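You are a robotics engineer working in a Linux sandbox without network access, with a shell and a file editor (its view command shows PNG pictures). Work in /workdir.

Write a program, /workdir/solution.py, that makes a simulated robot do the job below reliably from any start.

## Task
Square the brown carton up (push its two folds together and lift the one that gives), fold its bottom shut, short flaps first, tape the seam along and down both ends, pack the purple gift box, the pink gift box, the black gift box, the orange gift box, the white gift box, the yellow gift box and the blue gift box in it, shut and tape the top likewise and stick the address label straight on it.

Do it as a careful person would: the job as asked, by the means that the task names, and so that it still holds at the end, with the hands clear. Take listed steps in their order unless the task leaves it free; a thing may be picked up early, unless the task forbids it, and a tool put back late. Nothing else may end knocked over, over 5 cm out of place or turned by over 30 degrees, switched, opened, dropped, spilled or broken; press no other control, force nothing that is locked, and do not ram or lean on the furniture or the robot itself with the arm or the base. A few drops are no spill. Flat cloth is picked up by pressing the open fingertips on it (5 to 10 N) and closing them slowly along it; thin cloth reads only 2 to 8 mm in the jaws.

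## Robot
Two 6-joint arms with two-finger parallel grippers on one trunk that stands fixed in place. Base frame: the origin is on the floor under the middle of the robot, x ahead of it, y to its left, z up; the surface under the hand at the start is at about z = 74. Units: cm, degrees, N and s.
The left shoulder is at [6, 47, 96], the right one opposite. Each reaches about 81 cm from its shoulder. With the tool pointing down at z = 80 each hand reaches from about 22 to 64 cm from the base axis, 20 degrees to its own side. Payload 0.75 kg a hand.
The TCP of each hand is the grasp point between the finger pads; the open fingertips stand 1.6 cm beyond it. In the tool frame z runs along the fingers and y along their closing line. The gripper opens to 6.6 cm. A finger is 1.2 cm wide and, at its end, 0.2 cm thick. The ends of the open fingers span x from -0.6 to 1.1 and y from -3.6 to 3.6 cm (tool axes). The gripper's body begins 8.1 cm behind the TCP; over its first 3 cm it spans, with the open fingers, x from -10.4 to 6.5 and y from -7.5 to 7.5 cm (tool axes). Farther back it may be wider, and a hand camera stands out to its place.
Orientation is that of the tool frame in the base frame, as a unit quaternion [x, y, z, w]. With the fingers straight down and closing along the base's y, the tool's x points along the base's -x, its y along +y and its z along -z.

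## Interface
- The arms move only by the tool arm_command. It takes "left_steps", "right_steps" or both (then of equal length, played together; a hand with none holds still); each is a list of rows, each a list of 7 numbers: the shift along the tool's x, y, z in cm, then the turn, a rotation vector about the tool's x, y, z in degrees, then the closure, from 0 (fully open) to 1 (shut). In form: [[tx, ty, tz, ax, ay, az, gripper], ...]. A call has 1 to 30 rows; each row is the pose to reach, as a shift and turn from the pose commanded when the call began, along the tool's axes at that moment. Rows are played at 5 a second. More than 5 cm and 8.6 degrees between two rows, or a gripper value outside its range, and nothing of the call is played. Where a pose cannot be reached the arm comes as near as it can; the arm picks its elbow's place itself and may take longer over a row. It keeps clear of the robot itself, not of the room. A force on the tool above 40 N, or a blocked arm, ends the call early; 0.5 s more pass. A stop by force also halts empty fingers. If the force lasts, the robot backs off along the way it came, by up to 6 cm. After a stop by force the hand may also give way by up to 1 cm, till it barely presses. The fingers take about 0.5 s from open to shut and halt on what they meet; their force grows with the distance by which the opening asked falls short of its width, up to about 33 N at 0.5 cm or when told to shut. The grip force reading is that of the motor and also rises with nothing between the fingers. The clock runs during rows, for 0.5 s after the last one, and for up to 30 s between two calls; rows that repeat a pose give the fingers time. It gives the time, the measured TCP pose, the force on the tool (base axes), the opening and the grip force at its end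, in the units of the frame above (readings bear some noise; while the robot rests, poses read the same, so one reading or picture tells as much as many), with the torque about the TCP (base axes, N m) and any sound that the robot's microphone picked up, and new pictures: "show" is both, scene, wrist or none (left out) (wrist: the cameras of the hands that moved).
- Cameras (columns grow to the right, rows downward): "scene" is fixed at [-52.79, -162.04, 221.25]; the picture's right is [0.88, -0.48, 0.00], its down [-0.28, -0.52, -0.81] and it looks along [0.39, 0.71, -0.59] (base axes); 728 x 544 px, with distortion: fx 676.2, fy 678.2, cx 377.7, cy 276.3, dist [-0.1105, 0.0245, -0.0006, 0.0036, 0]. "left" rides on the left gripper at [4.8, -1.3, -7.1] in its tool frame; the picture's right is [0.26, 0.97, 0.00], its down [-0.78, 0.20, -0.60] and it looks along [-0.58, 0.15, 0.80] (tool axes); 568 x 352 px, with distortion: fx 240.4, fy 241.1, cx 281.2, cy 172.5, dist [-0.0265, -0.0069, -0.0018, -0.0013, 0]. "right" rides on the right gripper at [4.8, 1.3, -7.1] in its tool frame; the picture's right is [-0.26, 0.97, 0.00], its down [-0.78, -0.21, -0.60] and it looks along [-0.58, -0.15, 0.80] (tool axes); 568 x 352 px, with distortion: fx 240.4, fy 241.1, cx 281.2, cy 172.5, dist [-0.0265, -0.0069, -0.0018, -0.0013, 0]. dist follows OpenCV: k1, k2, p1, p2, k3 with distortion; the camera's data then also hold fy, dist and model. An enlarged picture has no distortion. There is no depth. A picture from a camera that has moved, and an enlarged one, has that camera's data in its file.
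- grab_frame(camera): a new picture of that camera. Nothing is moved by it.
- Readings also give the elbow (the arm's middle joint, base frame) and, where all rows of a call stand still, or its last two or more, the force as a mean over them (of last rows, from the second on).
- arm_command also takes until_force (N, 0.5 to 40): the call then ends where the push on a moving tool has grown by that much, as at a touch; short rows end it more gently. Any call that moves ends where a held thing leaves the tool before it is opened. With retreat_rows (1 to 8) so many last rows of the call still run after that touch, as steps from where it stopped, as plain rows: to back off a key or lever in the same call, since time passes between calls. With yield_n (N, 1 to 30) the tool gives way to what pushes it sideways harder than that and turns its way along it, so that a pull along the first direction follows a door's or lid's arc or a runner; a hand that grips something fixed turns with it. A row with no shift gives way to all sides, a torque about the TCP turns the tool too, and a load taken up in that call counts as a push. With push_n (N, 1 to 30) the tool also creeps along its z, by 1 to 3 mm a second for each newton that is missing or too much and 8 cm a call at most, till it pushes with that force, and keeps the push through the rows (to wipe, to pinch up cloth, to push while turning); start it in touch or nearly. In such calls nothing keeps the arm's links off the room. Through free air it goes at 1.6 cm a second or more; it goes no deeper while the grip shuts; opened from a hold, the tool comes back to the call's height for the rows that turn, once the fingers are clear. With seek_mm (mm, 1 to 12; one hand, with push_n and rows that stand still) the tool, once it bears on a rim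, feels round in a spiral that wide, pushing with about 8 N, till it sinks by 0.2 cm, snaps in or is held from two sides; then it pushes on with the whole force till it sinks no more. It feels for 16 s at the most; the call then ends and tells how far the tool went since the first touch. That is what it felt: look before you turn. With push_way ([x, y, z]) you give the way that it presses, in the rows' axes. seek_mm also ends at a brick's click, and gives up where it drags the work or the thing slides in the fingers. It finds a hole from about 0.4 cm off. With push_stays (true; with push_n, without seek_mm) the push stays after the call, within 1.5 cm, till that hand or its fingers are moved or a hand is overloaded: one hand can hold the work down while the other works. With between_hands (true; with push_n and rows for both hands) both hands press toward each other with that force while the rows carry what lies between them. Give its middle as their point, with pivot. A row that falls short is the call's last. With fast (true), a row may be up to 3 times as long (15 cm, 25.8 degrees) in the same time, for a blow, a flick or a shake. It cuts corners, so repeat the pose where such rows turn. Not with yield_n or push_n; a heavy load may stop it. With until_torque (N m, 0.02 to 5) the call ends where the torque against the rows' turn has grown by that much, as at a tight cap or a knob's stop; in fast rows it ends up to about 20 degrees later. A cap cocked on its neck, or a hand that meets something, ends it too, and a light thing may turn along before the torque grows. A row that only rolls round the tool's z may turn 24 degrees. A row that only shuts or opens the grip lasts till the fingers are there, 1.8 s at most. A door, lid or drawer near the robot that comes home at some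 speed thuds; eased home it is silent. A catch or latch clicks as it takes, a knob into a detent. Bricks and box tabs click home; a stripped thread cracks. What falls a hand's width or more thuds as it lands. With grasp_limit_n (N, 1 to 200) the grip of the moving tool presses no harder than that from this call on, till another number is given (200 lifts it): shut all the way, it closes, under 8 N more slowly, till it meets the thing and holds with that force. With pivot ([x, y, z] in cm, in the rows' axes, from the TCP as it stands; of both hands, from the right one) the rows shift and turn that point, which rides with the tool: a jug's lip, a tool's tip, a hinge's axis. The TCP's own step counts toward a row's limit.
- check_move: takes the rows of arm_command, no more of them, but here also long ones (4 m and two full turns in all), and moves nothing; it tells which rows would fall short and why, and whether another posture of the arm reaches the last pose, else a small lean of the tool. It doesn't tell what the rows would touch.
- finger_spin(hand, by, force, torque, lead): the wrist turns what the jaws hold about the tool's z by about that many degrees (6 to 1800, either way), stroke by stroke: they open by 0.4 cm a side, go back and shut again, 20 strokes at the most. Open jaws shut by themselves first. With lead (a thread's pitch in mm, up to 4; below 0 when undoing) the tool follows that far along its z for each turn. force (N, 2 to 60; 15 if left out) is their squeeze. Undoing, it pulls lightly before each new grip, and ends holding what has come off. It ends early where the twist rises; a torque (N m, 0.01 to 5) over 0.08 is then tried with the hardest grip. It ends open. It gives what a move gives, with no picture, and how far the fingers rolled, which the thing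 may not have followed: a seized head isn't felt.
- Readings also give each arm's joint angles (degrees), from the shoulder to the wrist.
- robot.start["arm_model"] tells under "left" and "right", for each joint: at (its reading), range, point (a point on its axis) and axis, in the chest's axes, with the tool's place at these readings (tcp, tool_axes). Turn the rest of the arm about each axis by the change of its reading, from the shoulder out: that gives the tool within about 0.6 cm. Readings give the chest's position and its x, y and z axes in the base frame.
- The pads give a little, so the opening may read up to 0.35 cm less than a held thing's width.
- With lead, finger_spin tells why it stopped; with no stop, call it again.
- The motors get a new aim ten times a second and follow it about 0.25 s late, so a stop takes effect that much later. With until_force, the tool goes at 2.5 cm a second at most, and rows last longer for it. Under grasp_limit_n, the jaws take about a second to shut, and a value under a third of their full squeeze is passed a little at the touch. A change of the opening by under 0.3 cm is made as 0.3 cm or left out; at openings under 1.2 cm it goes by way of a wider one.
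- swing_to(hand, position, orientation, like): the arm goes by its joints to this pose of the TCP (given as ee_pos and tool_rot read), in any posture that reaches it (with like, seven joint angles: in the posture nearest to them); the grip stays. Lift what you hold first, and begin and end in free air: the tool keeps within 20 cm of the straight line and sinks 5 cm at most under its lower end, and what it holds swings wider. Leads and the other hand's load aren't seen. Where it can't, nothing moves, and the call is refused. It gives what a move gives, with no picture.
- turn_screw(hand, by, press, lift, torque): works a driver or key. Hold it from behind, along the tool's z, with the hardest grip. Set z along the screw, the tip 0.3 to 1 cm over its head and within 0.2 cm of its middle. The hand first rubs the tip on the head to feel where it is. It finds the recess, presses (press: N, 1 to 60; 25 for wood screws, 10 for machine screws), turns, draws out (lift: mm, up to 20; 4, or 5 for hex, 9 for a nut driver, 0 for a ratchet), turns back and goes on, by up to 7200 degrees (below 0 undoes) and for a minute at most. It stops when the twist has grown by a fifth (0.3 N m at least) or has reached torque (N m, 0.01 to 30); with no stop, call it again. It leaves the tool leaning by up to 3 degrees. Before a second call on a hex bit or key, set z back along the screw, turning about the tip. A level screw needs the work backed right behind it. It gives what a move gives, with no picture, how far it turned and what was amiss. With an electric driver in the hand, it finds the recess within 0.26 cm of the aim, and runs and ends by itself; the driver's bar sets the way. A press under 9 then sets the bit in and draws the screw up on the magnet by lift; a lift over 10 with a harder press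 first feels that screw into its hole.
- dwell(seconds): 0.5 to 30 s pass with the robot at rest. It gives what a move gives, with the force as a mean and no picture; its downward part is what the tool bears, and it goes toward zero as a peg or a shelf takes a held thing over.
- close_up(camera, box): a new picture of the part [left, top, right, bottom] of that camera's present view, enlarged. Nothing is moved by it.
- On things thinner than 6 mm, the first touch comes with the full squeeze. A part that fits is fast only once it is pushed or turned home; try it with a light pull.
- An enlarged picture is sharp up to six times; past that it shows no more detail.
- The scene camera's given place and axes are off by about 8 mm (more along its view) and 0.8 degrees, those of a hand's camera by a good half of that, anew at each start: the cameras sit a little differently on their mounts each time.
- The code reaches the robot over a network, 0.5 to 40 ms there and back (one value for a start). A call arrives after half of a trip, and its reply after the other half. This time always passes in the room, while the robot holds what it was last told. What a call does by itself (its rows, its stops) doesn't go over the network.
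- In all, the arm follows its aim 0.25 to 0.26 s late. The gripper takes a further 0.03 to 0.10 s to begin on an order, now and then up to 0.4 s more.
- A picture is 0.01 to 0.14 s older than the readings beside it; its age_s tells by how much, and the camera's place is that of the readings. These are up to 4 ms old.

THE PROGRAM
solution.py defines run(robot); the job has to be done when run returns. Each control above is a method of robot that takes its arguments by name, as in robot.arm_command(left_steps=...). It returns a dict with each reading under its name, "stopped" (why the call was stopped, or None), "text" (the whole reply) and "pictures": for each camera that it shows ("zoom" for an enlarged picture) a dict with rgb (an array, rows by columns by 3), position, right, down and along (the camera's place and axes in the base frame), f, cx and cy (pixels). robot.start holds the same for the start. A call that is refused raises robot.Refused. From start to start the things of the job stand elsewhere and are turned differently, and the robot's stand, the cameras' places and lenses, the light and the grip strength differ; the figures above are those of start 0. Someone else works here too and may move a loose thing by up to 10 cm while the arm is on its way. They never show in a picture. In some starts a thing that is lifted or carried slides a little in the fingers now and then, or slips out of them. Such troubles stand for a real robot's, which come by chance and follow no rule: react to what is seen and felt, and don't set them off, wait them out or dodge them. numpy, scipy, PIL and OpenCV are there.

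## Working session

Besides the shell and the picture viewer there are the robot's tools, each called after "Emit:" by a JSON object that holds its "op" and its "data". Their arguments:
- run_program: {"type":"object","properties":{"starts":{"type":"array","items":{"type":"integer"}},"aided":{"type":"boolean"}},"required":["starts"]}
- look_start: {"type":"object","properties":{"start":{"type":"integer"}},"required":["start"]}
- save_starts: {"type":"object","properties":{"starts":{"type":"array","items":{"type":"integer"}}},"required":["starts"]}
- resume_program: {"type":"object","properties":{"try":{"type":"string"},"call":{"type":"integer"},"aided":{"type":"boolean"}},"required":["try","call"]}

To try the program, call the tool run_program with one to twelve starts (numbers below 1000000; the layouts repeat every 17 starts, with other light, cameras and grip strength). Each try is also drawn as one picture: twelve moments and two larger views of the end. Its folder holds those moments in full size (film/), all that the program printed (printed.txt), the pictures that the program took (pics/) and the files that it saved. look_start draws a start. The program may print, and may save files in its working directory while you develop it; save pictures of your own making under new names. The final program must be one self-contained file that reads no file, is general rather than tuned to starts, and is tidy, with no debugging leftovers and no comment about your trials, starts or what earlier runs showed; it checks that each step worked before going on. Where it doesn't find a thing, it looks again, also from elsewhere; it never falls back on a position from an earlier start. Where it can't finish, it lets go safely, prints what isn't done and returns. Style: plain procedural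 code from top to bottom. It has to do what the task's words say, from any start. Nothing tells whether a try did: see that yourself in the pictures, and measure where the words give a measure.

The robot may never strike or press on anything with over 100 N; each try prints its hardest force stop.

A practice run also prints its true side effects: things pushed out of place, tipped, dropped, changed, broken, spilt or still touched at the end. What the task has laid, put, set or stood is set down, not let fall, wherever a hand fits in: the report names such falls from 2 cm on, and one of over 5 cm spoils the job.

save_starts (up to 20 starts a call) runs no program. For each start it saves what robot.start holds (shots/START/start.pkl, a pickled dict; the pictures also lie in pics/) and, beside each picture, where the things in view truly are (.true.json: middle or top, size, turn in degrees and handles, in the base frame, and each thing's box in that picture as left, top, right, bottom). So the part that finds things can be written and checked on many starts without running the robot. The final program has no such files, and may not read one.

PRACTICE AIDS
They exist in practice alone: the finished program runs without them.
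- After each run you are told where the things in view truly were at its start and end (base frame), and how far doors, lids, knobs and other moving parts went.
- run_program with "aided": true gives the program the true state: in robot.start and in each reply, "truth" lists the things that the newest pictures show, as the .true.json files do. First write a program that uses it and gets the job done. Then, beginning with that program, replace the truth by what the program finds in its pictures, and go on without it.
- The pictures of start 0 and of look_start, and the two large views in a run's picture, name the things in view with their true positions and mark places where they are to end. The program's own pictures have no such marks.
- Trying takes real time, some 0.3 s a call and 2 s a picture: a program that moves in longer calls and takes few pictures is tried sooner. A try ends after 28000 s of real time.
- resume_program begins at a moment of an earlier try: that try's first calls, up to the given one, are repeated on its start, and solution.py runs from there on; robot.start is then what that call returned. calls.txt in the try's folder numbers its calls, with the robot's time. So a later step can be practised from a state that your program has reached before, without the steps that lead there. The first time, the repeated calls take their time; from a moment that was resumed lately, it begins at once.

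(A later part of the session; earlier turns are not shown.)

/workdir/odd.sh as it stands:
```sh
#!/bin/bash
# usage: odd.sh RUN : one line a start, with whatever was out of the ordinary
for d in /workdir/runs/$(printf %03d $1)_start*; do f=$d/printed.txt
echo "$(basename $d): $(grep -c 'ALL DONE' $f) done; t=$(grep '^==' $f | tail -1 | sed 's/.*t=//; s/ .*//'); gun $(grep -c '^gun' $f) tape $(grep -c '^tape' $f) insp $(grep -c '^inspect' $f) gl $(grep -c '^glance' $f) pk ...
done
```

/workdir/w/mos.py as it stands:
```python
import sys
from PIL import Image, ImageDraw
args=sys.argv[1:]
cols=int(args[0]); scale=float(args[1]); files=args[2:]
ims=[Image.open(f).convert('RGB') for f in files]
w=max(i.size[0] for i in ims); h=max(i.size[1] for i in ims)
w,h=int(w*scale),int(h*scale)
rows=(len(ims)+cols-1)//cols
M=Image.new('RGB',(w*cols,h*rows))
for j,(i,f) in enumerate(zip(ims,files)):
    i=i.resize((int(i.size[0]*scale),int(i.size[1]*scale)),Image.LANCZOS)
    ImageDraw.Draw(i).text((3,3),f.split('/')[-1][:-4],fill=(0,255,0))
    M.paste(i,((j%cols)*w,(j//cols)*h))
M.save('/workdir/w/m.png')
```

Emit:
{"op": "run_program", "data": {"starts": [300,301,302,303,304,305,306,307,308,309]}}

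```text
start 300: the program ran to its end; ended at 971 s after 628 calls; force stops 0; side effects: none; picture: runs/135_start300/film.png
truly, at the start (base frame, cm): purple gift box middle [38.9, 48.1, 75.9], turned -180.0 degrees; brown carton inside top [30.8, 10.0, 82.8], turned -68.0 degrees; pink gift box middle [26.5, 36.0, 75.9], turned -167.0 degrees; black gift box middle [54.3, 16.5, 75.9], turned 94.0 degrees; orange gift box middle [37.5, 36.9, 75.9], turned -27.0 degrees; white gift box middle [36.2, -45.2, 75.9], turned -84.0 degrees; yellow gift box middle [72.6, -36.1, 75.9], turned 73.0 degrees; blue gift box middle [65.0, -26.1, 75.9], turned -179.0 degrees; address label middle [50.6, 34.7, 81.5], turned -83.0 degrees; brown carton back bottom flap middle [32.5, -7.6, 75.2], turned to 0.0 degrees (shut 90.0, open 0.0); brown carton right bottom flap middle [34.1, -10.8, 74.5], turned to -0.0 degrees (shut 90.0, open 0.0); brown carton back wall middle [41.2, -4.2, 75.2], turned to 178.0 degrees (shut 90.0, open 0.0); brown carton right wall middle [42.5, -7.5, 74.5], turned to 2.0 degrees (shut 90.0, open 0.0); brown carton back top flap middle [50.0, -0.8, 75.2], turned to 0.0 degrees (shut 90.0, open 0.0); brown carton right top flap middle [50.9, -4.2, 74.5], turned to -0.0 degrees (shut 90.0, open 0.0); brown carton front bottom flap middle [26.3, 8.2, 74.2], turned to 0.0 degrees (shut 90.0, open 0.0)
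truly, at the end (base frame, cm): brown carton middle [43.5, 3.4, 79.2], turned -48.0 degrees; address label middle [40.1, 0.1, 84.5], turned -138.0 degrees; brown carton left top flap middle [32.1, 3.4, 83.9], turned to 90.0 degrees (shut 90.0, open 0.0); red tape gun middle [41.3, -31.3, 76.9], turned 9.0 degrees; brown carton left wall middle [29.1, 6.5, 79.2], turned to 87.7 degrees (shut 90.0, open 0.0); label feeder middle [53.2, 35.0, 77.7], turned -83.0 degrees; brown carton front top flap middle [40.2, 0.6, 84.3], turned to 90.3 degrees (shut 90.0, open 0.0); brown carton back wall middle [30.9, -8.6, 79.2], turned to 92.3 degrees (shut 90.0, open 0.0); brown carton back top flap middle [34.2, -5.7, 84.3], turned to 90.2 degrees (shut 90.0, open 0.0); brown carton right top flap middle [42.4, -8.6, 83.0], turned to 102.7 degrees (shut 90.0, open 0.0); red spring middle [31.7, -57.0, 75.0], turned -90.0 degrees; brown carton right wall middle [45.3, -11.7, 79.2], turned to 87.7 degrees (shut 90.0, open 0.0); tall bronze bearing middle [41.2, -57.0, 75.3], turned -90.0 degrees; brown carton back bottom flap middle [34.2, -5.7, 74.2], turned to 90.0 degrees (shut 90.0, open 0.0); red spring middle [31.7, -62.2, 75.0], turned -20.0 degrees; low brass bearing middle [41.2, -63.0, 74.8], turned -87.0 degrees
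truly, parts that move: brown carton back bottom flap turns from 90 (shut) to 0 (open) degrees: 0 at the start, -5.6 to 90.6 on the way, 90 at the end; brown carton right bottom flap turns from 90 (shut) to 0 (open) degrees: -0 at the start, -0 to 163.5 on the way, 89.7 at the end; brown carton back wall turns from 90 (shut) to 0 (open) degrees: 178 at the start, 45 to 178 on the way, 92.3 at the end; brown carton right wall turns from 90 (shut) to 0 (open) degrees: 2 at the start, 2 to 135 on the way, 87.7 at the end; brown carton back top flap turns from 90 (shut) to 0 (open) degrees: 0 at the start, -82.6 to 90.6 on the way, 90.2 at the end; brown carton right top flap turns from 90 (shut) to 0 (open) degrees: -0 at the start, -0 to 168.8 on the way, 102.7 at the end; brown carton front bottom flap turns from 90 (shut) to 0 (open) degrees: 0 at the start, -1.5 to 90.6 on the way, 90 at the end; brown carton left top flap turns from 90 (shut) to 0 (open) degrees: 0 at the start, 0 to 100.1 on the way, 90 at the end

start 301: the program ran to its end; ended at 1004 s after 653 calls; force stops 0; side effects: none; picture: runs/135_start301/film.png
truly, at the start (base frame, cm): purple gift box middle [25.7, 24.2, 75.9], turned -144.0 degrees; brown carton inside top [30.2, 7.5, 82.8], turned -90.0 degrees; pink gift box middle [43.5, 41.7, 75.9], turned -77.0 degrees; black gift box middle [54.0, 21.2, 75.9], turned 89.0 degrees; orange gift box middle [27.3, 44.6, 75.9], turned -160.0 degrees; white gift box middle [28.1, -44.1, 75.9], turned -8.0 degrees; yellow gift box middle [57.5, -46.8, 75.9], turned -39.0 degrees; blue gift box middle [34.7, -53.6, 75.9], turned -169.0 degrees; address label middle [46.2, 31.0, 81.5], turned -90.0 degrees; brown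 carton back top flap middle [44.1, -9.5, 75.2], turned to 0.0 degrees (shut 90.0, open 0.0); brown carton back wall middle [34.7, -9.5, 75.2], turned to 178.0 degrees (shut 90.0, open 0.0); brown carton back bottom flap middle [25.3, -9.5, 75.2], turned to 0.0 degrees (shut 90.0, open 0.0); red tape gun middle [35.5, -32.6, 76.9], turned 2.0 degrees; brown carton front top flap middle [44.1, 7.5, 74.2], turned to 0.0 degrees (shut 90.0, open 0.0); brown carton left wall middle [34.7, 11.0, 74.9], turned to 2.0 degrees (shut 90.0, open 0.0); leaflet middle [68.6, -7.0, 87.3], turned -90.0 degrees
truly, at the end (base frame, cm): brown carton middle [43.4, 3.1, 79.2], turned -50.0 degrees; address label middle [40.5, -2.8, 84.5], turned -152.0 degrees; red tape gun middle [38.1, -32.4, 76.9], turned 2.0 degrees; label feeder middle [48.9, 31.0, 77.7], turned -90.0 degrees; brown carton left top flap middle [32.0, 3.4, 83.9], turned to 89.9 degrees (shut 90.0, open 0.0); brown carton left wall middle [29.1, 6.6, 79.2], turned to 87.7 degrees (shut 90.0, open 0.0); brown carton front top flap middle [40.1, 0.3, 84.3], turned to 90.2 degrees (shut 90.0, open 0.0); tall bronze bearing middle [36.2, -62.0, 75.3], turned -90.0 degrees; dark bearing cap middle [47.7, -62.5, 74.9], turned -87.0 degrees; brown carton back top flap middle [33.8, -5.8, 84.3], turned to 90.2 degrees (shut 90.0, open 0.0); brown carton right wall middle [44.8, -12.1, 79.2], turned to 87.7 degrees (shut 90.0, open 0.0); brown carton right top flap middle [42.0, -9.0, 83.0], turned to 102.4 degrees (shut 90.0, open 0.0); red spring middle [26.7, -62.0, 75.0], turned -90.0 degrees; tall bronze bearing middle [47.7, -68.5, 75.3], turned -93.0 degrees; low brass bearing middle [36.2, -68.0, 74.8], turned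 -87.0 degrees; brown carton back wall middle [30.5, -8.5, 79.2], turned to 92.3 degrees (shut 90.0, open 0.0)
truly, parts that move: brown carton back top flap turns from 90 (shut) to 0 (open) degrees: 0 at the start, -80.2 to 90.6 on the way, 90.2 at the end; brown carton back wall turns from 90 (shut) to 0 (open) degrees: 178 at the start, 45 to 178 on the way, 92.3 at the end; brown carton back bottom flap turns from 90 (shut) to 0 (open) degrees: 0 at the start, -4.1 to 90.5 on the way, 90 at the end; brown carton front top flap turns from 90 (shut) to 0 (open) degrees: 0 at the start, -79.5 to 90.3 on the way, 90.2 at the end; brown carton left wall turns from 90 (shut) to 0 (open) degrees: 2 at the start, 2 to 135 on the way, 87.7 at the end; brown carton left top flap turns from 90 (shut) to 0 (open) degrees: 0 at the start, 0 to 100.1 on the way, 89.9 at the end; brown carton left bottom flap turns from 90 (shut) to 0 (open) degrees: 0 at the start, 0 to 162.8 on the way, 89.7 at the end; brown carton front bottom flap turns from 90 (shut) to 0 (open) degrees: 0 at the start, 0 to 90.5 on the way, 90 at the end

start 302: the program ran to its end; ended at 963 s after 627 calls; force stops 0; side effects: none; picture: runs/135_start302/film.png
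truly, at the start (base frame, cm): purple gift box middle [32.6, 39.8, 75.9], turned -39.0 degrees; brown carton inside top [30.8, 12.8, 82.8], turned -95.0 degrees; pink gift box middle [49.6, 48.6, 75.9], turned 112.0 degrees; black gift box middle [41.4, 31.1, 75.9], turned -146.0 degrees; orange gift box middle [26.4, 31.0, 75.9], turned -63.0 degrees; white gift box middle [37.0, -37.5, 75.9], turned 162.0 degrees; yellow gift box middle [53.9, -1.4, 75.9], turned -42.0 degrees; blue gift box middle [61.2, -40.1, 75.9], turned -97.0 degrees; address label middle [54.3, 33.0, 81.5], turned -81.0 degrees; brown carton back bottom flap middle [24.6, -3.7, 75.2], turned to 0.0 degrees (shut 90.0, open 0.0); brown carton back wall middle [33.9, -4.5, 75.2], turned to 178.0 degrees (shut 90.0, open 0.0); brown carton right bottom flap middle [24.7, -7.3, 74.5], turned to -0.0 degrees (shut 90.0, open 0.0); brown carton right wall middle [33.6, -8.0, 74.5], turned to 2.0 degrees (shut 90.0, open 0.0); brown carton front bottom flap middle [25.9, 13.2, 74.2], turned to 0.0 degrees (shut 90.0, open 0.0); brown carton back top flap middle [43.3, -5.3, 75.2], turned to 0.0 degrees (shut 90.0, open 0.0); brown carton left bottom flap middle [26.6, 16.7, 74.9], turned to 0.0 degrees (shut 90.0, open 0.0)
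truly, at the end (base frame, cm): brown carton middle [43.9, 3.6, 79.2], turned -49.0 degrees; address label middle [40.4, -0.1, 84.5], turned -139.0 degrees; brown carton left top flap middle [32.5, 3.6, 83.9], turned to 89.9 degrees (shut 90.0, open 0.0); brown carton front top flap middle [40.7, 0.7, 84.3], turned to 90.2 degrees (shut 90.0, open 0.0); red tape gun middle [41.0, -24.5, 76.9], turned -6.0 degrees; label feeder middle [56.8, 33.4, 77.7], turned -81.0 degrees; brown carton back wall middle [31.3, -8.4, 79.2], turned to 92.3 degrees (shut 90.0, open 0.0); brown carton back top flap middle [34.5, -5.5, 84.3], turned to 90.2 degrees (shut 90.0, open 0.0); brown carton right top flap middle [42.8, -8.5, 83.0], turned to 102.3 degrees (shut 90.0, open 0.0); red spring middle [31.7, -57.0, 75.0], turned -90.0 degrees; brown carton right wall middle [45.6, -11.6, 79.2], turned to 87.7 degrees (shut 90.0, open 0.0); tall bronze bearing middle [41.2, -57.0, 75.3], turned -90.0 degrees; red spring middle [31.7, -62.2, 75.0], turned -20.0 degrees; brown carton back bottom flap middle [34.5, -5.5, 74.2], turned to 90.0 degrees (shut 90.0, open 0.0); low brass bearing middle [41.2, -63.0, 74.8], turned -87.0 degrees; dark bearing cap middle [52.7, -57.5, 74.9], turned -87.0 degrees
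truly, parts that move: brown carton back bottom flap turns from 90 (shut) to 0 (open) degrees: 0 at the start, -4.1 to 90.6 on the way, 90 at the end; brown carton back wall turns from 90 (shut) to 0 (open) degrees: 178 at the start, 45 to 178 on the way, 92.3 at the end; brown carton right bottom flap turns from 90 (shut) to 0 (open) degrees: -0 at the start, -0 to 163.1 on the way, 89.7 at the end; brown carton right wall turns from 90 (shut) to 0 (open) degrees: 2 at the start, 2 to 135 on the way, 87.7 at the end; brown carton front bottom flap turns from 90 (shut) to 0 (open) degrees: 0 at the start, -1.4 to 90.6 on the way, 90 at the end; brown carton back top flap turns from 90 (shut) to 0 (open) degrees: 0 at the start, -80.7 to 90.6 on the way, 90.2 at the end; brown carton left bottom flap turns from 90 (shut) to 0 (open) degrees: 0 at the start, 0 to 162.1 on the way, 89.7 at the end; brown carton left wall turns from 90 (shut) to 0 (open) degrees: 2 at the start, 2 to 135 on the way, 87.7 at the end

start 303: the program ran to its end; ended at 1009 s after 670 calls; force stops 0; side effects: none; picture: runs/135_start303/film.png
truly, at the start (base frame, cm): brown carton middle [45.9, 2.7, 74.2], turned -89.0 degrees; purple gift box middle [57.9, 40.5, 75.9], turned -136.0 degrees; brown carton inside top [41.4, 2.6, 82.8], turned -89.0 degrees; pink gift box middle [43.4, 30.6, 75.9], turned -79.0 degrees; black gift box middle [35.3, 38.9, 75.9], turned 1.0 degrees; orange gift box middle [43.5, 44.0, 75.9], turned 94.0 degrees; white gift box middle [33.0, -46.1, 75.9], turned 173.0 degrees; yellow gift box middle [46.2, -47.7, 75.9], turned 86.0 degrees; blue gift box middle [57.9, -45.5, 75.9], turned 121.0 degrees; address label middle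 [62.5, 25.3, 81.5], turned -79.0 degrees; brown carton back bottom flap middle [36.8, -14.4, 75.2], turned to 0.0 degrees (shut 90.0, open 0.0); brown carton right bottom flap middle [37.2, -18.0, 74.5], turned to -0.0 degrees (shut 90.0, open 0.0); brown carton front bottom flap middle [36.5, 2.5, 74.2], turned to 0.0 degrees (shut 90.0, open 0.0); brown carton back wall middle [46.2, -14.3, 75.2], turned to 178.0 degrees (shut 90.0, open 0.0); brown carton left bottom flap middle [36.9, 6.1, 74.9], turned to 0.0 degrees (shut 90.0, open 0.0); brown carton right wall middle [46.2, -17.8, 74.5], turned to 2.0 degrees (shut 90.0, open 0.0)
truly, at the end (base frame, cm): brown carton middle [43.1, 2.3, 79.2], turned -52.0 degrees; address label middle [40.0, -0.6, 84.5], turned -142.0 degrees; brown carton left top flap middle [31.7, 3.0, 83.9], turned to 89.9 degrees (shut 90.0, open 0.0); brown carton left wall middle [28.9, 6.3, 79.2], turned to 87.7 degrees (shut 90.0, open 0.0); brown carton front top flap middle [39.7, -0.3, 84.3], turned to 90.1 degrees (shut 90.0, open 0.0); brown carton back top flap middle [33.3, -6.2, 84.3], turned to 90.1 degrees (shut 90.0, open 0.0); label feeder middle [65.1, 25.8, 77.7], turned -79.0 degrees; brown carton right top flap middle [41.3, -9.6, 83.1], turned to 101.4 degrees (shut 90.0, open 0.0); brown carton back wall middle [29.9, -8.9, 79.2], turned to 92.3 degrees (shut 90.0, open 0.0); brown carton back bottom flap middle [33.3, -6.2, 74.2], turned to 90.0 degrees (shut 90.0, open 0.0); red tape gun middle [47.1, -33.5, 76.9], turned -3.0 degrees; brown carton right wall middle [44.0, -12.9, 79.2], turned to 87.7 degrees (shut 90.0, open 0.0)
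truly, parts that move: brown carton back bottom flap turns from 90 (shut) to 0 (open) degrees: 0 at the start, -4.9 to 90.6 on the way, 90 at the end; brown carton right bottom flap turns from 90 (shut) to 0 (open) degrees: -0 at the start, -0 to 162.9 on the way, 89.7 at the end; brown carton front bottom flap turns from 90 (shut) to 0 (open) degrees: 0 at the start, -1.6 to 90.6 on the way, 90 at the end; brown carton back wall turns from 90 (shut) to 0 (open) degrees: 178 at the start, 45 to 178 on the way, 92.3 at the end; brown carton left bottom flap turns from 90 (shut) to 0 (open) degrees: 0 at the start, 0 to 162.4 on the way, 89.7 at the end; brown carton right wall turns from 90 (shut) to 0 (open) degrees: 2 at the start, 2 to 135 on the way, 87.7 at the end; brown carton left wall turns from 90 (shut) to 0 (open) degrees: 2 at the start, 2 to 135 on the way, 87.7 at the end; brown carton left top flap turns from 90 (shut) to 0 (open) degrees: 0 at the start, 0 to 100.1 on the way, 89.9 at the end

start 304: the program ran to its end; ended at 1041 s after 676 calls; force stops 0; side effects: none; picture: runs/135_start304/film.png
truly, at the start (base frame, cm): purple gift box middle [44.2, 43.7, 75.9], turned 147.0 degrees; brown carton inside top [36.7, 9.8, 82.8], turned -62.0 degrees; pink gift box middle [31.4, 39.9, 75.9], turned -76.0 degrees; black gift box middle [35.4, 30.9, 75.9], turned 38.0 degrees; orange gift box middle [43.5, 31.7, 75.9], turned -176.0 degrees; white gift box middle [56.0, -49.5, 75.9], turned 161.0 degrees; yellow gift box middle [36.6, -50.0, 75.9], turned 69.0 degrees; blue gift box middle [75.6, -32.7, 75.9], turned -15.0 degrees; address label middle [61.0, 25.4, 81.5], turned -52.0 degrees; brown carton back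 bottom flap middle [40.2, -7.6, 75.2], turned to 0.0 degrees (shut 90.0, open 0.0); brown carton right bottom flap middle [42.2, -10.5, 74.5], turned to -0.0 degrees (shut 90.0, open 0.0); brown carton back wall middle [48.5, -3.3, 75.2], turned to 178.0 degrees (shut 90.0, open 0.0); brown carton left wall middle [39.0, 14.9, 74.9], turned to 2.0 degrees (shut 90.0, open 0.0); brown carton front bottom flap middle [32.3, 7.5, 74.2], turned to 0.0 degrees (shut 90.0, open 0.0); brown carton right wall middle [50.1, -6.4, 74.5], turned to 2.0 degrees (shut 90.0, open 0.0); brown carton left top flap middle [47.0, 19.1, 74.9], turned to 0.0 degrees (shut 90.0, open 0.0)
truly, at the end (base frame, cm): brown carton middle [44.0, 3.8, 79.2], turned -49.0 degrees; address label middle [40.8, 0.5, 84.5], turned -144.0 degrees; brown carton left top flap middle [32.6, 3.9, 83.9], turned to 89.9 degrees (shut 90.0, open 0.0); brown carton left wall middle [29.6, 7.0, 79.2], turned to 87.7 degrees (shut 90.0, open 0.0); brown carton front top flap middle [40.7, 1.0, 84.3], turned to 90.2 degrees (shut 90.0, open 0.0); red tape gun middle [45.9, -30.9, 76.9], turned -22.0 degrees; brown carton back wall middle [31.4, -8.1, 79.2], turned to 92.3 degrees (shut 90.0, open 0.0); brown carton back top flap middle [34.6, -5.2, 84.3], turned to 90.2 degrees (shut 90.0, open 0.0); brown carton right top flap middle [42.8, -8.2, 82.9], turned to 103.2 degrees (shut 90.0, open 0.0); label feeder middle [63.1, 27.0, 77.7], turned -52.0 degrees; brown carton right wall middle [45.7, -11.3, 79.2], turned to 87.7 degrees (shut 90.0, open 0.0); brown carton back bottom flap middle [34.6, -5.2, 74.2], turned to 90.0 degrees (shut 90.0, open 0.0); red spring middle [36.7, -62.0, 75.0], turned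 -90.0 degrees; tall bronze bearing middle [46.2, -62.0, 75.3], turned -90.0 degrees; red spring middle [36.7, -67.2, 75.0], turned -20.0 degrees
truly, parts that move: brown carton back bottom flap turns from 90 (shut) to 0 (open) degrees: 0 at the start, -4.1 to 90.5 on the way, 90 at the end; brown carton right bottom flap turns from 90 (shut) to 0 (open) degrees: -0 at the start, -0 to 163.4 on the way, 89.7 at the end; brown carton back wall turns from 90 (shut) to 0 (open) degrees: 178 at the start, 45 to 178 on the way, 92.3 at the end; brown carton left wall turns from 90 (shut) to 0 (open) degrees: 2 at the start, 2 to 135 on the way, 87.7 at the end; brown carton front bottom flap turns from 90 (shut) to 0 (open) degrees: 0 at the start, -1.5 to 90.5 on the way, 90 at the end; brown carton right wall turns from 90 (shut) to 0 (open) degrees: 2 at the start, 2 to 135 on the way, 87.7 at the end; brown carton left top flap turns from 90 (shut) to 0 (open) degrees: 0 at the start, 0 to 100.2 on the way, 89.9 at the end; brown carton left bottom flap turns from 90 (shut) to 0 (open) degrees: 0 at the start, 0 to 162.4 on the way, 89.7 at the end

start 305: the program ran to its end; ended at 963 s after 607 calls; force stops 0; side effects: none; picture: runs/135_start305/film.png
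truly, at the start (base frame, cm): purple gift box middle [33.9, 35.4, 75.9], turned 133.0 degrees; brown carton inside top [37.3, 14.7, 82.8], turned -99.0 degrees; pink gift box middle [23.8, 7.2, 75.9], turned -96.0 degrees; black gift box middle [44.5, 51.4, 75.9], turned -22.0 degrees; orange gift box middle [29.5, 48.3, 75.9], turned -25.0 degrees; white gift box middle [72.1, -32.2, 75.9], turned 28.0 degrees; yellow gift box middle [51.0, -40.5, 75.9], turned 69.0 degrees; blue gift box middle [61.6, -37.9, 75.9], turned 155.0 degrees; address label middle [62.4, 30.8, 81.5], turned -97.0 degrees; brown carton back wall middle [39.0, -2.8, 75.2], turned to 178.0 degrees (shut 90.0, open 0.0); brown carton back bottom flap middle [29.7, -1.2, 75.2], turned to 0.0 degrees (shut 90.0, open 0.0); brown carton right bottom flap middle [29.5, -4.8, 74.5], turned to -0.0 degrees (shut 90.0, open 0.0); brown carton back top flap middle [48.2, -4.3, 75.2], turned to 0.0 degrees (shut 90.0, open 0.0); brown carton right top flap middle [47.3, -7.7, 74.5], turned to -0.0 degrees (shut 90.0, open 0.0); red tape gun middle [37.6, -24.3, 76.9], turned -1.0 degrees; brown carton left bottom flap middle [33.4, 18.9, 74.9], turned to 0.0 degrees (shut 90.0, open 0.0)
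truly, at the end (base frame, cm): brown carton middle [44.2, 4.3, 79.2], turned -48.0 degrees; address label middle [40.8, 0.7, 84.5], turned -138.0 degrees; brown carton left top flap middle [32.8, 4.1, 83.9], turned to 90.0 degrees (shut 90.0, open 0.0); brown carton left wall middle [29.8, 7.2, 79.2], turned to 87.8 degrees (shut 90.0, open 0.0); red tape gun middle [39.0, -24.2, 76.9], turned 0.0 degrees; brown carton front top flap middle [41.0, 1.4, 84.3], turned to 90.2 degrees (shut 90.0, open 0.0); brown carton back wall middle [31.8, -7.9, 79.2], turned to 92.2 degrees (shut 90.0, open 0.0); brown carton back top flap middle [35.0, -5.0, 84.3], turned to 90.2 degrees (shut 90.0, open 0.0); brown carton right top flap middle [43.3, -7.8, 83.0], turned to 101.6 degrees (shut 90.0, open 0.0); red spring middle [31.7, -57.0, 75.0], turned -90.0 degrees; brown carton right wall middle [46.2, -10.8, 79.2], turned to 87.8 degrees (shut 90.0, open 0.0); label feeder middle [65.0, 30.4, 77.7], turned -97.0 degrees; tall bronze bearing middle [41.2, -57.0, 75.3], turned -90.0 degrees; red spring middle [31.7, -62.2, 75.0], turned -20.0 degrees; low brass bearing middle [41.2, -63.0, 74.8], turned -87.0 degrees; dark bearing cap middle [52.7, -57.5, 74.9], turned -87.0 degrees
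truly, parts that move: brown carton back wall turns from 90 (shut) to 0 (open) degrees: 178 at the start, 45 to 178 on the way, 92.2 at the end; brown carton back bottom flap turns from 90 (shut) to 0 (open) degrees: 0 at the start, -4.4 to 90.6 on the way, 90 at the end; brown carton right bottom flap turns from 90 (shut) to 0 (open) degrees: -0 at the start, -0 to 163.1 on the way, 89.7 at the end; brown carton back top flap turns from 90 (shut) to 0 (open) degrees: 0 at the start, -80 to 90.6 on the way, 90.2 at the end; brown carton right top flap turns from 90 (shut) to 0 (open) degrees: -0 at the start, -0 to 167.3 on the way, 101.6 at the end; brown carton left bottom flap turns from 90 (shut) to 0 (open) degrees: 0 at the start, 0 to 162.5 on the way, 89.7 at the end; brown carton front bottom flap turns from 90 (shut) to 0 (open) degrees: 0 at the start, -1.5 to 90.6 on the way, 90 at the end; brown carton left wall turns from 90 (shut) to 0 (open) degrees: 2 at the start, 2 to 135 on the way, 87.8 at the end

start 306: the program ran to its end; ended at 1054 s after 696 calls; force stops 0; side effects: none; picture: runs/135_start306/film.png
truly, at the start (base frame, cm): brown carton middle [34.0, 2.6, 74.2], turned -77.0 degrees; purple gift box middle [23.3, 26.1, 75.9], turned -62.0 degrees; brown carton inside top [29.6, 1.6, 82.8], turned -77.0 degrees; pink gift box middle [35.7, 21.8, 75.9], turned -55.0 degrees; black gift box middle [25.1, 36.5, 75.9], turned -173.0 degrees; orange gift box middle [33.1, 44.6, 75.9], turned 172.0 degrees; white gift box middle [57.9, -38.8, 75.9], turned 178.0 degrees; yellow gift box middle [51.6, -47.1, 75.9], turned 105.0 degrees; blue gift box middle [41.3, -46.8, 75.9], turned -99.0 degrees; address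 label middle [48.1, 31.0, 81.5], turned -94.0 degrees; label feeder middle [50.7, 30.8, 77.7], turned -94.0 degrees; brown carton back bottom flap middle [28.7, -16.0, 75.2], turned to 0.0 degrees (shut 90.0, open 0.0); brown carton back wall middle [37.8, -13.9, 75.2], turned to 178.0 degrees (shut 90.0, open 0.0); brown carton right bottom flap middle [29.9, -19.4, 74.5], turned to -0.0 degrees (shut 90.0, open 0.0); brown carton left top flap middle [41.9, 8.1, 74.9], turned to 0.0 degrees (shut 90.0, open 0.0); brown carton left wall middle [33.2, 6.1, 74.9], turned to 2.0 degrees (shut 90.0, open 0.0)
truly, at the end (base frame, cm): brown carton middle [44.1, 4.4, 79.2], turned -49.0 degrees; address label middle [39.1, 1.1, 84.6], turned -140.0 degrees; red tape gun middle [35.3, -33.7, 76.9], turned -7.0 degrees; label feeder middle [50.8, 30.8, 77.7], turned -95.0 degrees; brown carton left top flap middle [32.7, 4.6, 83.9], turned to 90.0 degrees (shut 90.0, open 0.0); brown carton left wall middle [29.8, 7.8, 79.2], turned to 87.8 degrees (shut 90.0, open 0.0); brown carton front top flap middle [40.8, 1.6, 84.3], turned to 90.2 degrees (shut 90.0, open 0.0); brown carton back wall middle [31.4, -7.3, 79.2], turned to 92.2 degrees (shut 90.0, open 0.0); brown carton back top flap middle [34.6, -4.5, 84.3], turned to 90.1 degrees (shut 90.0, open 0.0); brown carton right top flap middle [42.8, -7.6, 83.1], turned to 100.9 degrees (shut 90.0, open 0.0); brown carton right wall middle [45.7, -10.7, 79.2], turned to 87.8 degrees (shut 90.0, open 0.0); red spring middle [26.7, -62.0, 75.0], turned -90.0 degrees; brown carton back bottom flap middle [34.6, -4.5, 74.2], turned to 90.0 degrees (shut 90.0, open 0.0); tall bronze bearing middle [36.2, -62.0, 75.3],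 turned -90.0 degrees; low brass bearing middle [36.2, -68.0, 74.8], turned -87.0 degrees
truly, parts that move: brown carton back bottom flap turns from 90 (shut) to 0 (open) degrees: 0 at the start, -6.8 to 90.6 on the way, 90 at the end; brown carton back wall turns from 90 (shut) to 0 (open) degrees: 178 at the start, 45 to 178 on the way, 92.2 at the end; brown carton right bottom flap turns from 90 (shut) to 0 (open) degrees: -0 at the start, -0 to 163 on the way, 89.7 at the end; brown carton left top flap turns from 90 (shut) to 0 (open) degrees: 0 at the start, 0 to 100.1 on the way, 90 at the end; brown carton left wall turns from 90 (shut) to 0 (open) degrees: 2 at the start, 2 to 135 on the way, 87.8 at the end; brown carton back top flap turns from 90 (shut) to 0 (open) degrees: 0 at the start, -78.5 to 90.6 on the way, 90.1 at the end; brown carton front bottom flap turns from 90 (shut) to 0 (open) degrees: 0 at the start, -9.2 to 90.6 on the way, 90 at the end; brown carton front top flap turns from 90 (shut) to 0 (open) degrees: 0 at the start, -79.2 to 90.3 on the way, 90.2 at the end

start 307: the program ran to its end; ended at 1074 s after 698 calls; force stops 0; side effects: none; picture: runs/135_start307/film.png
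truly, at the start (base frame, cm): brown carton middle [40.5, 0.0, 74.2], turned -88.0 degrees; purple gift box middle [39.5, 37.2, 75.9], turned 177.0 degrees; brown carton inside top [36.1, -0.2, 82.8], turned -88.0 degrees; pink gift box middle [30.2, 45.6, 75.9], turned 7.0 degrees; black gift box middle [40.0, 18.0, 75.9], turned -179.0 degrees; orange gift box middle [39.1, 26.9, 75.9], turned -58.0 degrees; white gift box middle [36.0, -53.7, 75.9], turned 112.0 degrees; yellow gift box middle [46.6, -52.8, 75.9], turned 26.0 degrees; blue gift box middle [65.2, -34.3, 75.9], turned 8.0 degrees; address label middle [58.0, 26.2, 81.5], turned -123.0 degrees; brown carton back wall middle [41.1, -17.0, 75.2], turned to 178.0 degrees (shut 90.0, open 0.0); brown carton back bottom flap middle [31.7, -17.3, 75.2], turned to 0.0 degrees (shut 90.0, open 0.0); brown carton back top flap middle [50.5, -16.7, 75.2], turned to 0.0 degrees (shut 90.0, open 0.0); brown carton front bottom flap middle [31.2, -0.3, 74.2], turned to 0.0 degrees (shut 90.0, open 0.0); red tape gun middle [41.3, -39.7, 76.9], turned 7.0 degrees; brown carton left wall middle [40.4, 3.5, 74.9], turned to 2.0 degrees (shut 90.0, open 0.0)
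truly, at the end (base frame, cm): brown carton middle [42.9, 2.6, 79.2], turned -50.0 degrees; address label middle [39.5, -0.9, 84.5], turned -139.0 degrees; brown carton left top flap middle [31.6, 2.9, 83.9], turned to 89.9 degrees (shut 90.0, open 0.0); brown carton left wall middle [28.6, 6.1, 79.2], turned to 87.7 degrees (shut 90.0, open 0.0); brown carton front top flap middle [39.6, -0.1, 84.3], turned to 90.2 degrees (shut 90.0, open 0.0); red tape gun middle [42.6, -39.4, 76.9], turned 7.0 degrees; brown carton back top flap middle [33.4, -6.3, 84.3], turned to 90.2 degrees (shut 90.0, open 0.0); brown carton back wall middle [30.1, -9.1, 79.2], turned to 92.3 degrees (shut 90.0, open 0.0); label feeder middle [60.2, 24.7, 77.7], turned -123.0 degrees; brown carton right top flap middle [41.6, -9.4, 82.9], turned to 103.3 degrees (shut 90.0, open 0.0); brown carton right wall middle [44.4, -12.5, 79.2], turned to 87.7 degrees (shut 90.0, open 0.0); red spring middle [31.7, -67.0, 75.0], turned -90.0 degrees
truly, parts that move: brown carton back wall turns from 90 (shut) to 0 (open) degrees: 178 at the start, 45 to 178 on the way, 92.3 at the end; brown carton back bottom flap turns from 90 (shut) to 0 (open) degrees: 0 at the start, -5.2 to 90.6 on the way, 90 at the end; brown carton back top flap turns from 90 (shut) to 0 (open) degrees: 0 at the start, -81.1 to 90.6 on the way, 90.2 at the end; brown carton front bottom flap turns from 90 (shut) to 0 (open) degrees: 0 at the start, -1.5 to 90.6 on the way, 90 at the end; brown carton left wall turns from 90 (shut) to 0 (open) degrees: 2 at the start, 2 to 135 on the way, 87.7 at the end; brown carton left bottom flap turns from 90 (shut) to 0 (open) degrees: 0 at the start, 0 to 162.3 on the way, 89.7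 at the end; brown carton right wall turns from 90 (shut) to 0 (open) degrees: 2 at the start, 2 to 135 on the way, 87.7 at the end; brown carton left top flap turns from 90 (shut) to 0 (open) degrees: 0 at the start, 0 to 100.1 on the way, 89.9 at the end

start 308: the program ran to its end; ended at 1047 s after 700 calls; force stops 0; side effects: none; picture: runs/135_start308/film.png
truly, at the start (base frame, cm): brown carton middle [35.0, 10.5, 74.2], turned -87.0 degrees; purple gift box middle [31.8, 29.1, 75.9], turned -179.0 degrees; brown carton inside top [30.6, 10.3, 82.8], turned -87.0 degrees; pink gift box middle [31.4, 37.3, 75.9], turned -99.0 degrees; black gift box middle [55.4, 19.6, 75.9], turned -118.0 degrees; orange gift box middle [27.0, 49.0, 75.9], turned -161.0 degrees; white gift box middle [31.1, -44.7, 75.9], turned 70.0 degrees; yellow gift box middle [57.7, -18.4, 75.9], turned -91.0 degrees; blue gift box middle [53.0, -41.2, 75.9], turned -175.0 degrees; address label middle [44.8, 34.6, 81.5], turned -102.0 degrees; brown carton back wall middle [35.8, -6.5, 75.2], turned to 178.0 degrees (shut 90.0, open 0.0); brown carton back bottom flap middle [26.5, -6.9, 75.2], turned to 0.0 degrees (shut 90.0, open 0.0); brown carton back top flap middle [45.2, -6.0, 75.2], turned to 0.0 degrees (shut 90.0, open 0.0); label feeder middle [47.4, 34.0, 77.7], turned -102.0 degrees; brown carton front bottom flap middle [25.7, 10.1, 74.2], turned to 0.0 degrees (shut 90.0, open 0.0); brown carton left wall middle [34.9, 14.0, 74.9], turned to 2.0 degrees (shut 90.0, open 0.0)
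truly, at the end (base frame, cm): brown carton middle [43.7, 4.9, 79.2], turned -49.0 degrees; address label middle [39.0, -0.4, 84.5], turned -163.0 degrees; brown carton left top flap middle [32.3, 4.9, 83.9], turned to 89.9 degrees (shut 90.0, open 0.0); label feeder middle [47.5, 33.9, 77.7], turned -102.0 degrees; brown carton left wall middle [29.3, 8.0, 79.2], turned to 87.8 degrees (shut 90.0, open 0.0); brown carton front top flap middle [40.4, 2.0, 84.3], turned to 90.2 degrees (shut 90.0, open 0.0); brown carton back top flap middle [34.3, -4.2, 84.3], turned to 90.2 degrees (shut 90.0, open 0.0); brown carton back wall middle [31.1, -7.1, 79.3], turned to 92.2 degrees (shut 90.0, open 0.0); red tape gun middle [47.1, -30.0, 76.9], turned 1.0 degrees; red spring middle [31.7, -57.0, 75.0], turned -90.0 degrees; brown carton right top flap middle [42.5, -7.2, 82.9], turned to 103.2 degrees (shut 90.0, open 0.0); brown carton right wall middle [45.4, -10.2, 79.2], turned to 87.8 degrees (shut 90.0, open 0.0); tall bronze bearing middle [41.2, -57.0, 75.3], turned -90.0 degrees; red spring middle [31.7, -62.2, 75.0], turned -20.0 degrees; brown carton back bottom flap middle [34.3, -4.2, 74.2], turned to 90.0 degrees (shut 90.0, open 0.0); low brass bearing middle [41.2, -63.0, 74.8], turned -87.0 degrees
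truly, parts that move: brown carton back wall turns from 90 (shut) to 0 (open) degrees: 178 at the start, 45 to 178 on the way, 92.2 at the end; brown carton back bottom flap turns from 90 (shut) to 0 (open) degrees: 0 at the start, -4.3 to 90.6 on the way, 90 at the end; brown carton back top flap turns from 90 (shut) to 0 (open) degrees: 0 at the start, -79.8 to 90.6 on the way, 90.2 at the end; brown carton front bottom flap turns from 90 (shut) to 0 (open) degrees: 0 at the start, -1.5 to 90.6 on the way, 90 at the end; brown carton left wall turns from 90 (shut) to 0 (open) degrees: 2 at the start, 2 to 135 on the way, 87.8 at the end; brown carton front top flap turns from 90 (shut) to 0 (open) degrees: 0 at the start, -79.6 to 90.3 on the way, 90.2 at the end; brown carton left bottom flap turns from 90 (shut) to 0 (open) degrees: 0 at the start, 0 to 162.3 on the way, 89.7 at the end; brown carton left top flap turns from 90 (shut) to 0 (open) degrees: 0 at the start, 0 to 100.1 on the way, 89.9 at the end

start 309: the program ran to its end; ended at 960 s after 639 calls; force stops 0; side effects: none; picture: runs/135_start309/film.png
truly, at the start (base frame, cm): purple gift box middle [29.1, 28.2, 75.9], turned 43.0 degrees; brown carton inside top [40.2, 7.5, 82.8], turned -90.0 degrees; pink gift box middle [43.8, 35.4, 75.9], turned 57.0 degrees; black gift box middle [47.3, 26.9, 75.9], turned 132.0 degrees; orange gift box middle [38.2, 45.4, 75.9], turned -161.0 degrees; white gift box middle [40.8, -47.3, 75.9], turned -148.0 degrees; yellow gift box middle [50.3, -52.8, 75.9], turned 74.0 degrees; blue gift box middle [66.9, -32.2, 75.9], turned 7.0 degrees; address label middle [56.2, 31.0, 81.5], turned -90.0 degrees; brown carton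 back bottom flap middle [35.3, -9.5, 75.2], turned to 0.0 degrees (shut 90.0, open 0.0); brown carton back wall middle [44.7, -9.5, 75.2], turned to 178.0 degrees (shut 90.0, open 0.0); brown carton left bottom flap middle [35.7, 11.0, 74.9], turned to 0.0 degrees (shut 90.0, open 0.0); brown carton left wall middle [44.7, 11.0, 74.9], turned to 2.0 degrees (shut 90.0, open 0.0); brown carton front bottom flap middle [35.3, 7.5, 74.2], turned to 0.0 degrees (shut 90.0, open 0.0); brown carton left top flap middle [53.7, 11.0, 74.9], turned to 0.0 degrees (shut 90.0, open 0.0); brown carton back top flap middle [54.1, -9.5, 75.2], turned to 0.0 degrees (shut 90.0, open 0.0)
truly, at the end (base frame, cm): brown carton middle [45.0, 5.1, 79.2], turned -47.0 degrees; address label middle [41.9, 1.4, 84.5], turned -137.0 degrees; brown carton left top flap middle [33.4, 4.9, 83.9], turned to 89.9 degrees (shut 90.0, open 0.0); brown carton left wall middle [30.5, 8.0, 79.2], turned to 88.8 degrees (shut 90.0, open 0.0); brown carton front top flap middle [41.8, 2.1, 84.3], turned to 90.2 degrees (shut 90.0, open 0.0); label feeder middle [58.8, 31.0, 77.7], turned -90.0 degrees; red tape gun middle [46.6, -32.4, 76.9], turned 3.0 degrees; brown carton back top flap middle [35.6, -4.0, 84.3], turned to 90.2 degrees (shut 90.0, open 0.0); brown carton back wall middle [32.4, -6.9, 79.2], turned to 91.2 degrees (shut 90.0, open 0.0); brown carton back bottom flap middle [35.6, -4.0, 74.2], turned to 90.0 degrees (shut 90.0, open 0.0); red spring middle [36.7, -62.0, 75.0], turned -90.0 degrees; tall bronze bearing middle [46.2, -62.0, 75.3], turned -90.0 degrees; red spring middle [36.7, -67.2, 75.0], turned -20.0 degrees
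truly, parts that move: brown carton back bottom flap turns from 90 (shut) to 0 (open) degrees: 0 at the start, -5.3 to 90.7 on the way, 90 at the end; brown carton back wall turns from 90 (shut) to 0 (open) degrees: 178 at the start, 45 to 178 on the way, 91.2 at the end; brown carton left bottom flap turns from 90 (shut) to 0 (open) degrees: 0 at the start, 0 to 162.9 on the way, 89.7 at the end; brown carton left wall turns from 90 (shut) to 0 (open) degrees: 2 at the start, 2 to 135 on the way, 88.8 at the end; brown carton front bottom flap turns from 90 (shut) to 0 (open) degrees: 0 at the start, 0 to 90.6 on the way, 90 at the end; brown carton left top flap turns from 90 (shut) to 0 (open) degrees: 0 at the start, 0 to 100 on the way, 89.9 at the end; brown carton back top flap turns from 90 (shut) to 0 (open) degrees: 0 at the start, -81 to 90.8 on the way, 90.2 at the end; brown carton right bottom flap turns from 90 (shut) to 0 (open) degrees: -0 at the start, -0 to 163.6 on the way, 89.8 at the end
```

```bash
cd /workdir && ./odd.sh 135; for s in 301 304 308; do echo $s; grep -E '^(label|offered|lies|stopped)' runs/135_start$s/printed.txt | tail -12 | cut -c1-160; done; grep -h '^tape' runs/135_*/printed.txt | sort | uniq -c
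```

```text
135_start300: 1 done; t=962; gun 10 tape 2 insp 10 gl 14 pk 7 | lies [ 0.5 -0.2 -0.3 5.7] 0.49  
135_start301: 0 done; t=864; gun 10 tape 2 insp 12 gl 14 pk 7 | lies [ -1.8 0.9 -11.1 5.8] 0.53 lies [ -1.7 0.9 -10.5 7.3] 0.59   in row 1 (left hand): the held thing left the tool;TROUBLE 645 the label does not lie flat and straight ['whole', 'stick_label'];
135_start302: 1 done; t=954; gun 10 tape 2 insp 10 gl 14 pk 7 | lies [0.2 0.1 0. 5.5] 0.57  
135_start303: 1 done; t=1000; gun 10 tape 2 insp 12 gl 14 pk 7 | lies [ 1.2 -0.8 -0. 17.7] 0.49 lies [ 0.4 -0.8 0.3 5.4] 0.56  
135_start304: 1 done; t=1031; gun 10 tape 2 insp 10 gl 14 pk 7 | lies [ 0. -0.4 -5. 0.2] 0.52  
135_start305: 1 done; t=953; gun 10 tape 2 insp 10 gl 14 pk 7 | lies [ 0.3 0.1 -0.2 5.5] 0.51  
135_start306: 1 done; t=1046; gun 13 tape 3 insp 11 gl 14 pk 7 | lies [ 1.6 1. -1.2 5.7] 0.63  
135_start307: 1 done; t=1065; gun 17 tape 2 insp 11 gl 16 pk 7 | lies [ 0.5 0.1 -0. 7. ] 0.57  stopped: out of reach;stopped: out of reach;
135_start308: 1 done; t=1038; gun 13 tape 3 insp 11 gl 14 pk 7 | lies [-0. -1.2 0.6 3.6] 0.4   in row 6 (left hand): the held thing left the tool;
135_start309: 1 done; t=951; gun 10 tape 2 insp 12 gl 14 pk 7 | lies [0.2 0. 0.3 6.3] 0.38   in row 5 (right hand): the arm was blocked;
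301
stopped: stopped in row 8 (left hand): the force on the tool changed by as much as was asked; the commanded pose now lies on the row's line, as far along as the
stopped: stopped in row 14 (right hand): the force on the tool changed by as much as was asked; the commanded pose now lies on the row's line, as far along as t
label [-0.6 -0.1 -2.6 -1.2  8.6  0.   1.8] 0.63
stopped: stopped in row 1 (left hand): the held thing left the tool; the commanded pose is now the measured one
lies [ -1.8   0.9 -11.1   5.8] 0.53
lies [ -1.7   0.9 -10.5   7.3] 0.59
304
stopped: stopped in row 8 (left hand): the force on the tool changed by as much as was asked; the commanded pose now lies on the row's line, as far along as the
label [-0.2 -0.5 -2.9 -0.  10.5  0.4  0.6] 0.58
lies [ 0.  -0.4 -5.   0.2] 0.52
308
stopped: stopped in row 8 (left hand): the force on the tool changed by as much as was asked; the commanded pose now lies on the row's line, as far along as the
stopped: stopped in row 14 (right hand): the force on the tool changed by as much as was asked; the commanded pose now lies on the row's line, as far along as t
stopped: stopped in row 6 (left hand): the held thing left the tool; the commanded pose is now the measured one
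label [-0.   0.1 -5.9  0.5 17.2 -0.1 -1.9] 0.39
lies [-0.  -1.2  0.6  3.6] 0.4
      2 tape {'left': True, 'right': False, 'top': True}
     20 tape {'left': True, 'right': True, 'top': True}
```

```bash
cd /workdir && for s in 301 308; do echo $s; ls runs/135_start$s/*.png | sed 's/.*\///' | sed 's/\(.\)\([0-9]*\).png/\2\1/' | sort -n | tail -22 | tr '\n' ' '; echo; tail -75 runs/135_start$s/calls.txt | cut -c1-110 | head -50; done
```

```text
301
518l 519z 528r 529z 531l 533r 534z 536l 538r 542l 543z 553r 554z 603l 605r 606z 608l 639l 641r 642z 644l 646s 
578 916.7 s arm_command
579 917.6 s arm_command
580 918.7 s arm_command
581 920.2 s arm_command
582 921.2 s arm_command
583 922.3 s arm_command
584 923.8 s arm_command
585 924.9 s arm_command
586 926.0 s arm_command
587 927.6 s arm_command
588 928.6 s arm_command
589 929.8 s arm_command
590 931.3 s arm_command
591 932.2 s arm_command
592 933.5 s arm_command
593 935.0 s arm_command
594 935.9 s arm_command
595 936.9 s arm_command
596 938.4 s arm_command
597 939.4 s arm_command
598 940.5 s arm_command
599 942.0 s arm_command
600 942.9 s arm_command
601 943.9 s arm_command
602 946.0 s swing_to
603 946.0 s grab_frame
604 947.7 s swing_to
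605 947.7 s grab_frame
606 947.9 s close_up
607 950.3 s swing_to
608 950.3 s grab_frame
609 952.6 s swing_to
610 953.7 s arm_command
611 955.2 s arm_command
612 956.3 s arm_command
613 957.2 s arm_command
614 958.7 s arm_command
615 959.9 s arm_command
616 961.0 s arm_command
617 962.5 s arm_command
618 963.5 s arm_command
619 964.7 s arm_command
620 966.2 s arm_command
621 967.3 s arm_command
622 968.4 s arm_command
623 969.9 s arm_command
624 970.8 s arm_command
625 971.9 s arm_command
626 973.4 s arm_command
627 974.4 s arm_command
308
570z 580l 581z 588l 589z 600l 601z 609r 610z 612l 615r 616z 618l 620r 624l 625z 637r 638z 684l 686r 687z 689l 
621 955.9 s arm_command
622 957.6 s swing_to
623 960.4 s swing_to
624 960.4 s grab_frame
625 960.5 s close_up
626 961.9 s arm_command
627 963.2 s arm_command
628 965.0 s arm_command
629 967.2 s arm_command
630 967.9 s swing_to
631 968.6 s swing_to
632 969.3 s arm_command
633 970.9 s arm_command
634 972.8 s arm_command
635 974.6 s swing_to
636 976.3 s swing_to
637 976.3 s grab_frame
638 976.5 s close_up
639 977.6 s arm_command
640 979.3 s arm_command
641 980.4 s arm_command
642 981.4 s arm_command
643 982.3 s arm_command
644 983.2 s arm_command
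645 983.9 s arm_command
646 985.4 s arm_command
647 986.5 s swing_to
648 987.4 s arm_command
649 988.9 s arm_command
650 989.8 s arm_command
651 992.5 s arm_command
652 993.9 s arm_command
653 997.6 s arm_command
654 998.5 s arm_command
655 999.6 s arm_command
656 1001.1 s arm_command
657 1002.0 s arm_command
658 1003.0 s arm_command
659 1004.5 s arm_command
660 1005.4 s arm_command
661 1006.5 s arm_command
662 1008.0 s arm_command
663 1009.1 s arm_command
664 1010.2 s arm_command
665 1011.7 s arm_command
666 1012.6 s arm_command
667 1013.8 s arm_command
668 1015.3 s arm_command
669 1016.2 s arm_command
670 1017.3 s arm_command
```

```bash
cd /workdir && a=runs/135_start301; b=runs/135_start308; python3 w/mos.py 3 0.8 $a/r553.png $a/z554.png $a/l644.png $b/r637.png $b/z638.png $b/l689.png; sed -n '545,575p' $a/calls.txt | tr '\n' ';'
```

```text
545 874.1 s arm_command;546 875.8 s arm_command;547 877.5 s arm_command;548 879.1 s arm_command;549 881.0 s arm_command;550 882.1 s swing_to;551 883.3 s swing_to;552 885.0 s swing_to;553 885.0 s grab_frame;554 885.2 s close_up;555 886.2 s arm_command;556 887.8 s arm_command;557 888.9 s arm_command;558 889.8 s arm_command;559 890.7 s arm_command;560 891.7 s arm_command;561 892.5 s arm_command;562 893.2 s swing_to;563 894.0 s swing_to;564 894.9 s arm_command;565 896.4 s arm_command;566 898.2 s swing_to;567 899.4 s arm_command;568 900.9 s arm_command;569 901.9 s arm_command;570 904.6 s arm_command;571 906.0 s arm_command;572 909.7 s arm_command;573 910.6 s arm_command;574 911.8 s arm_command;575 913.3 s arm_command;
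```

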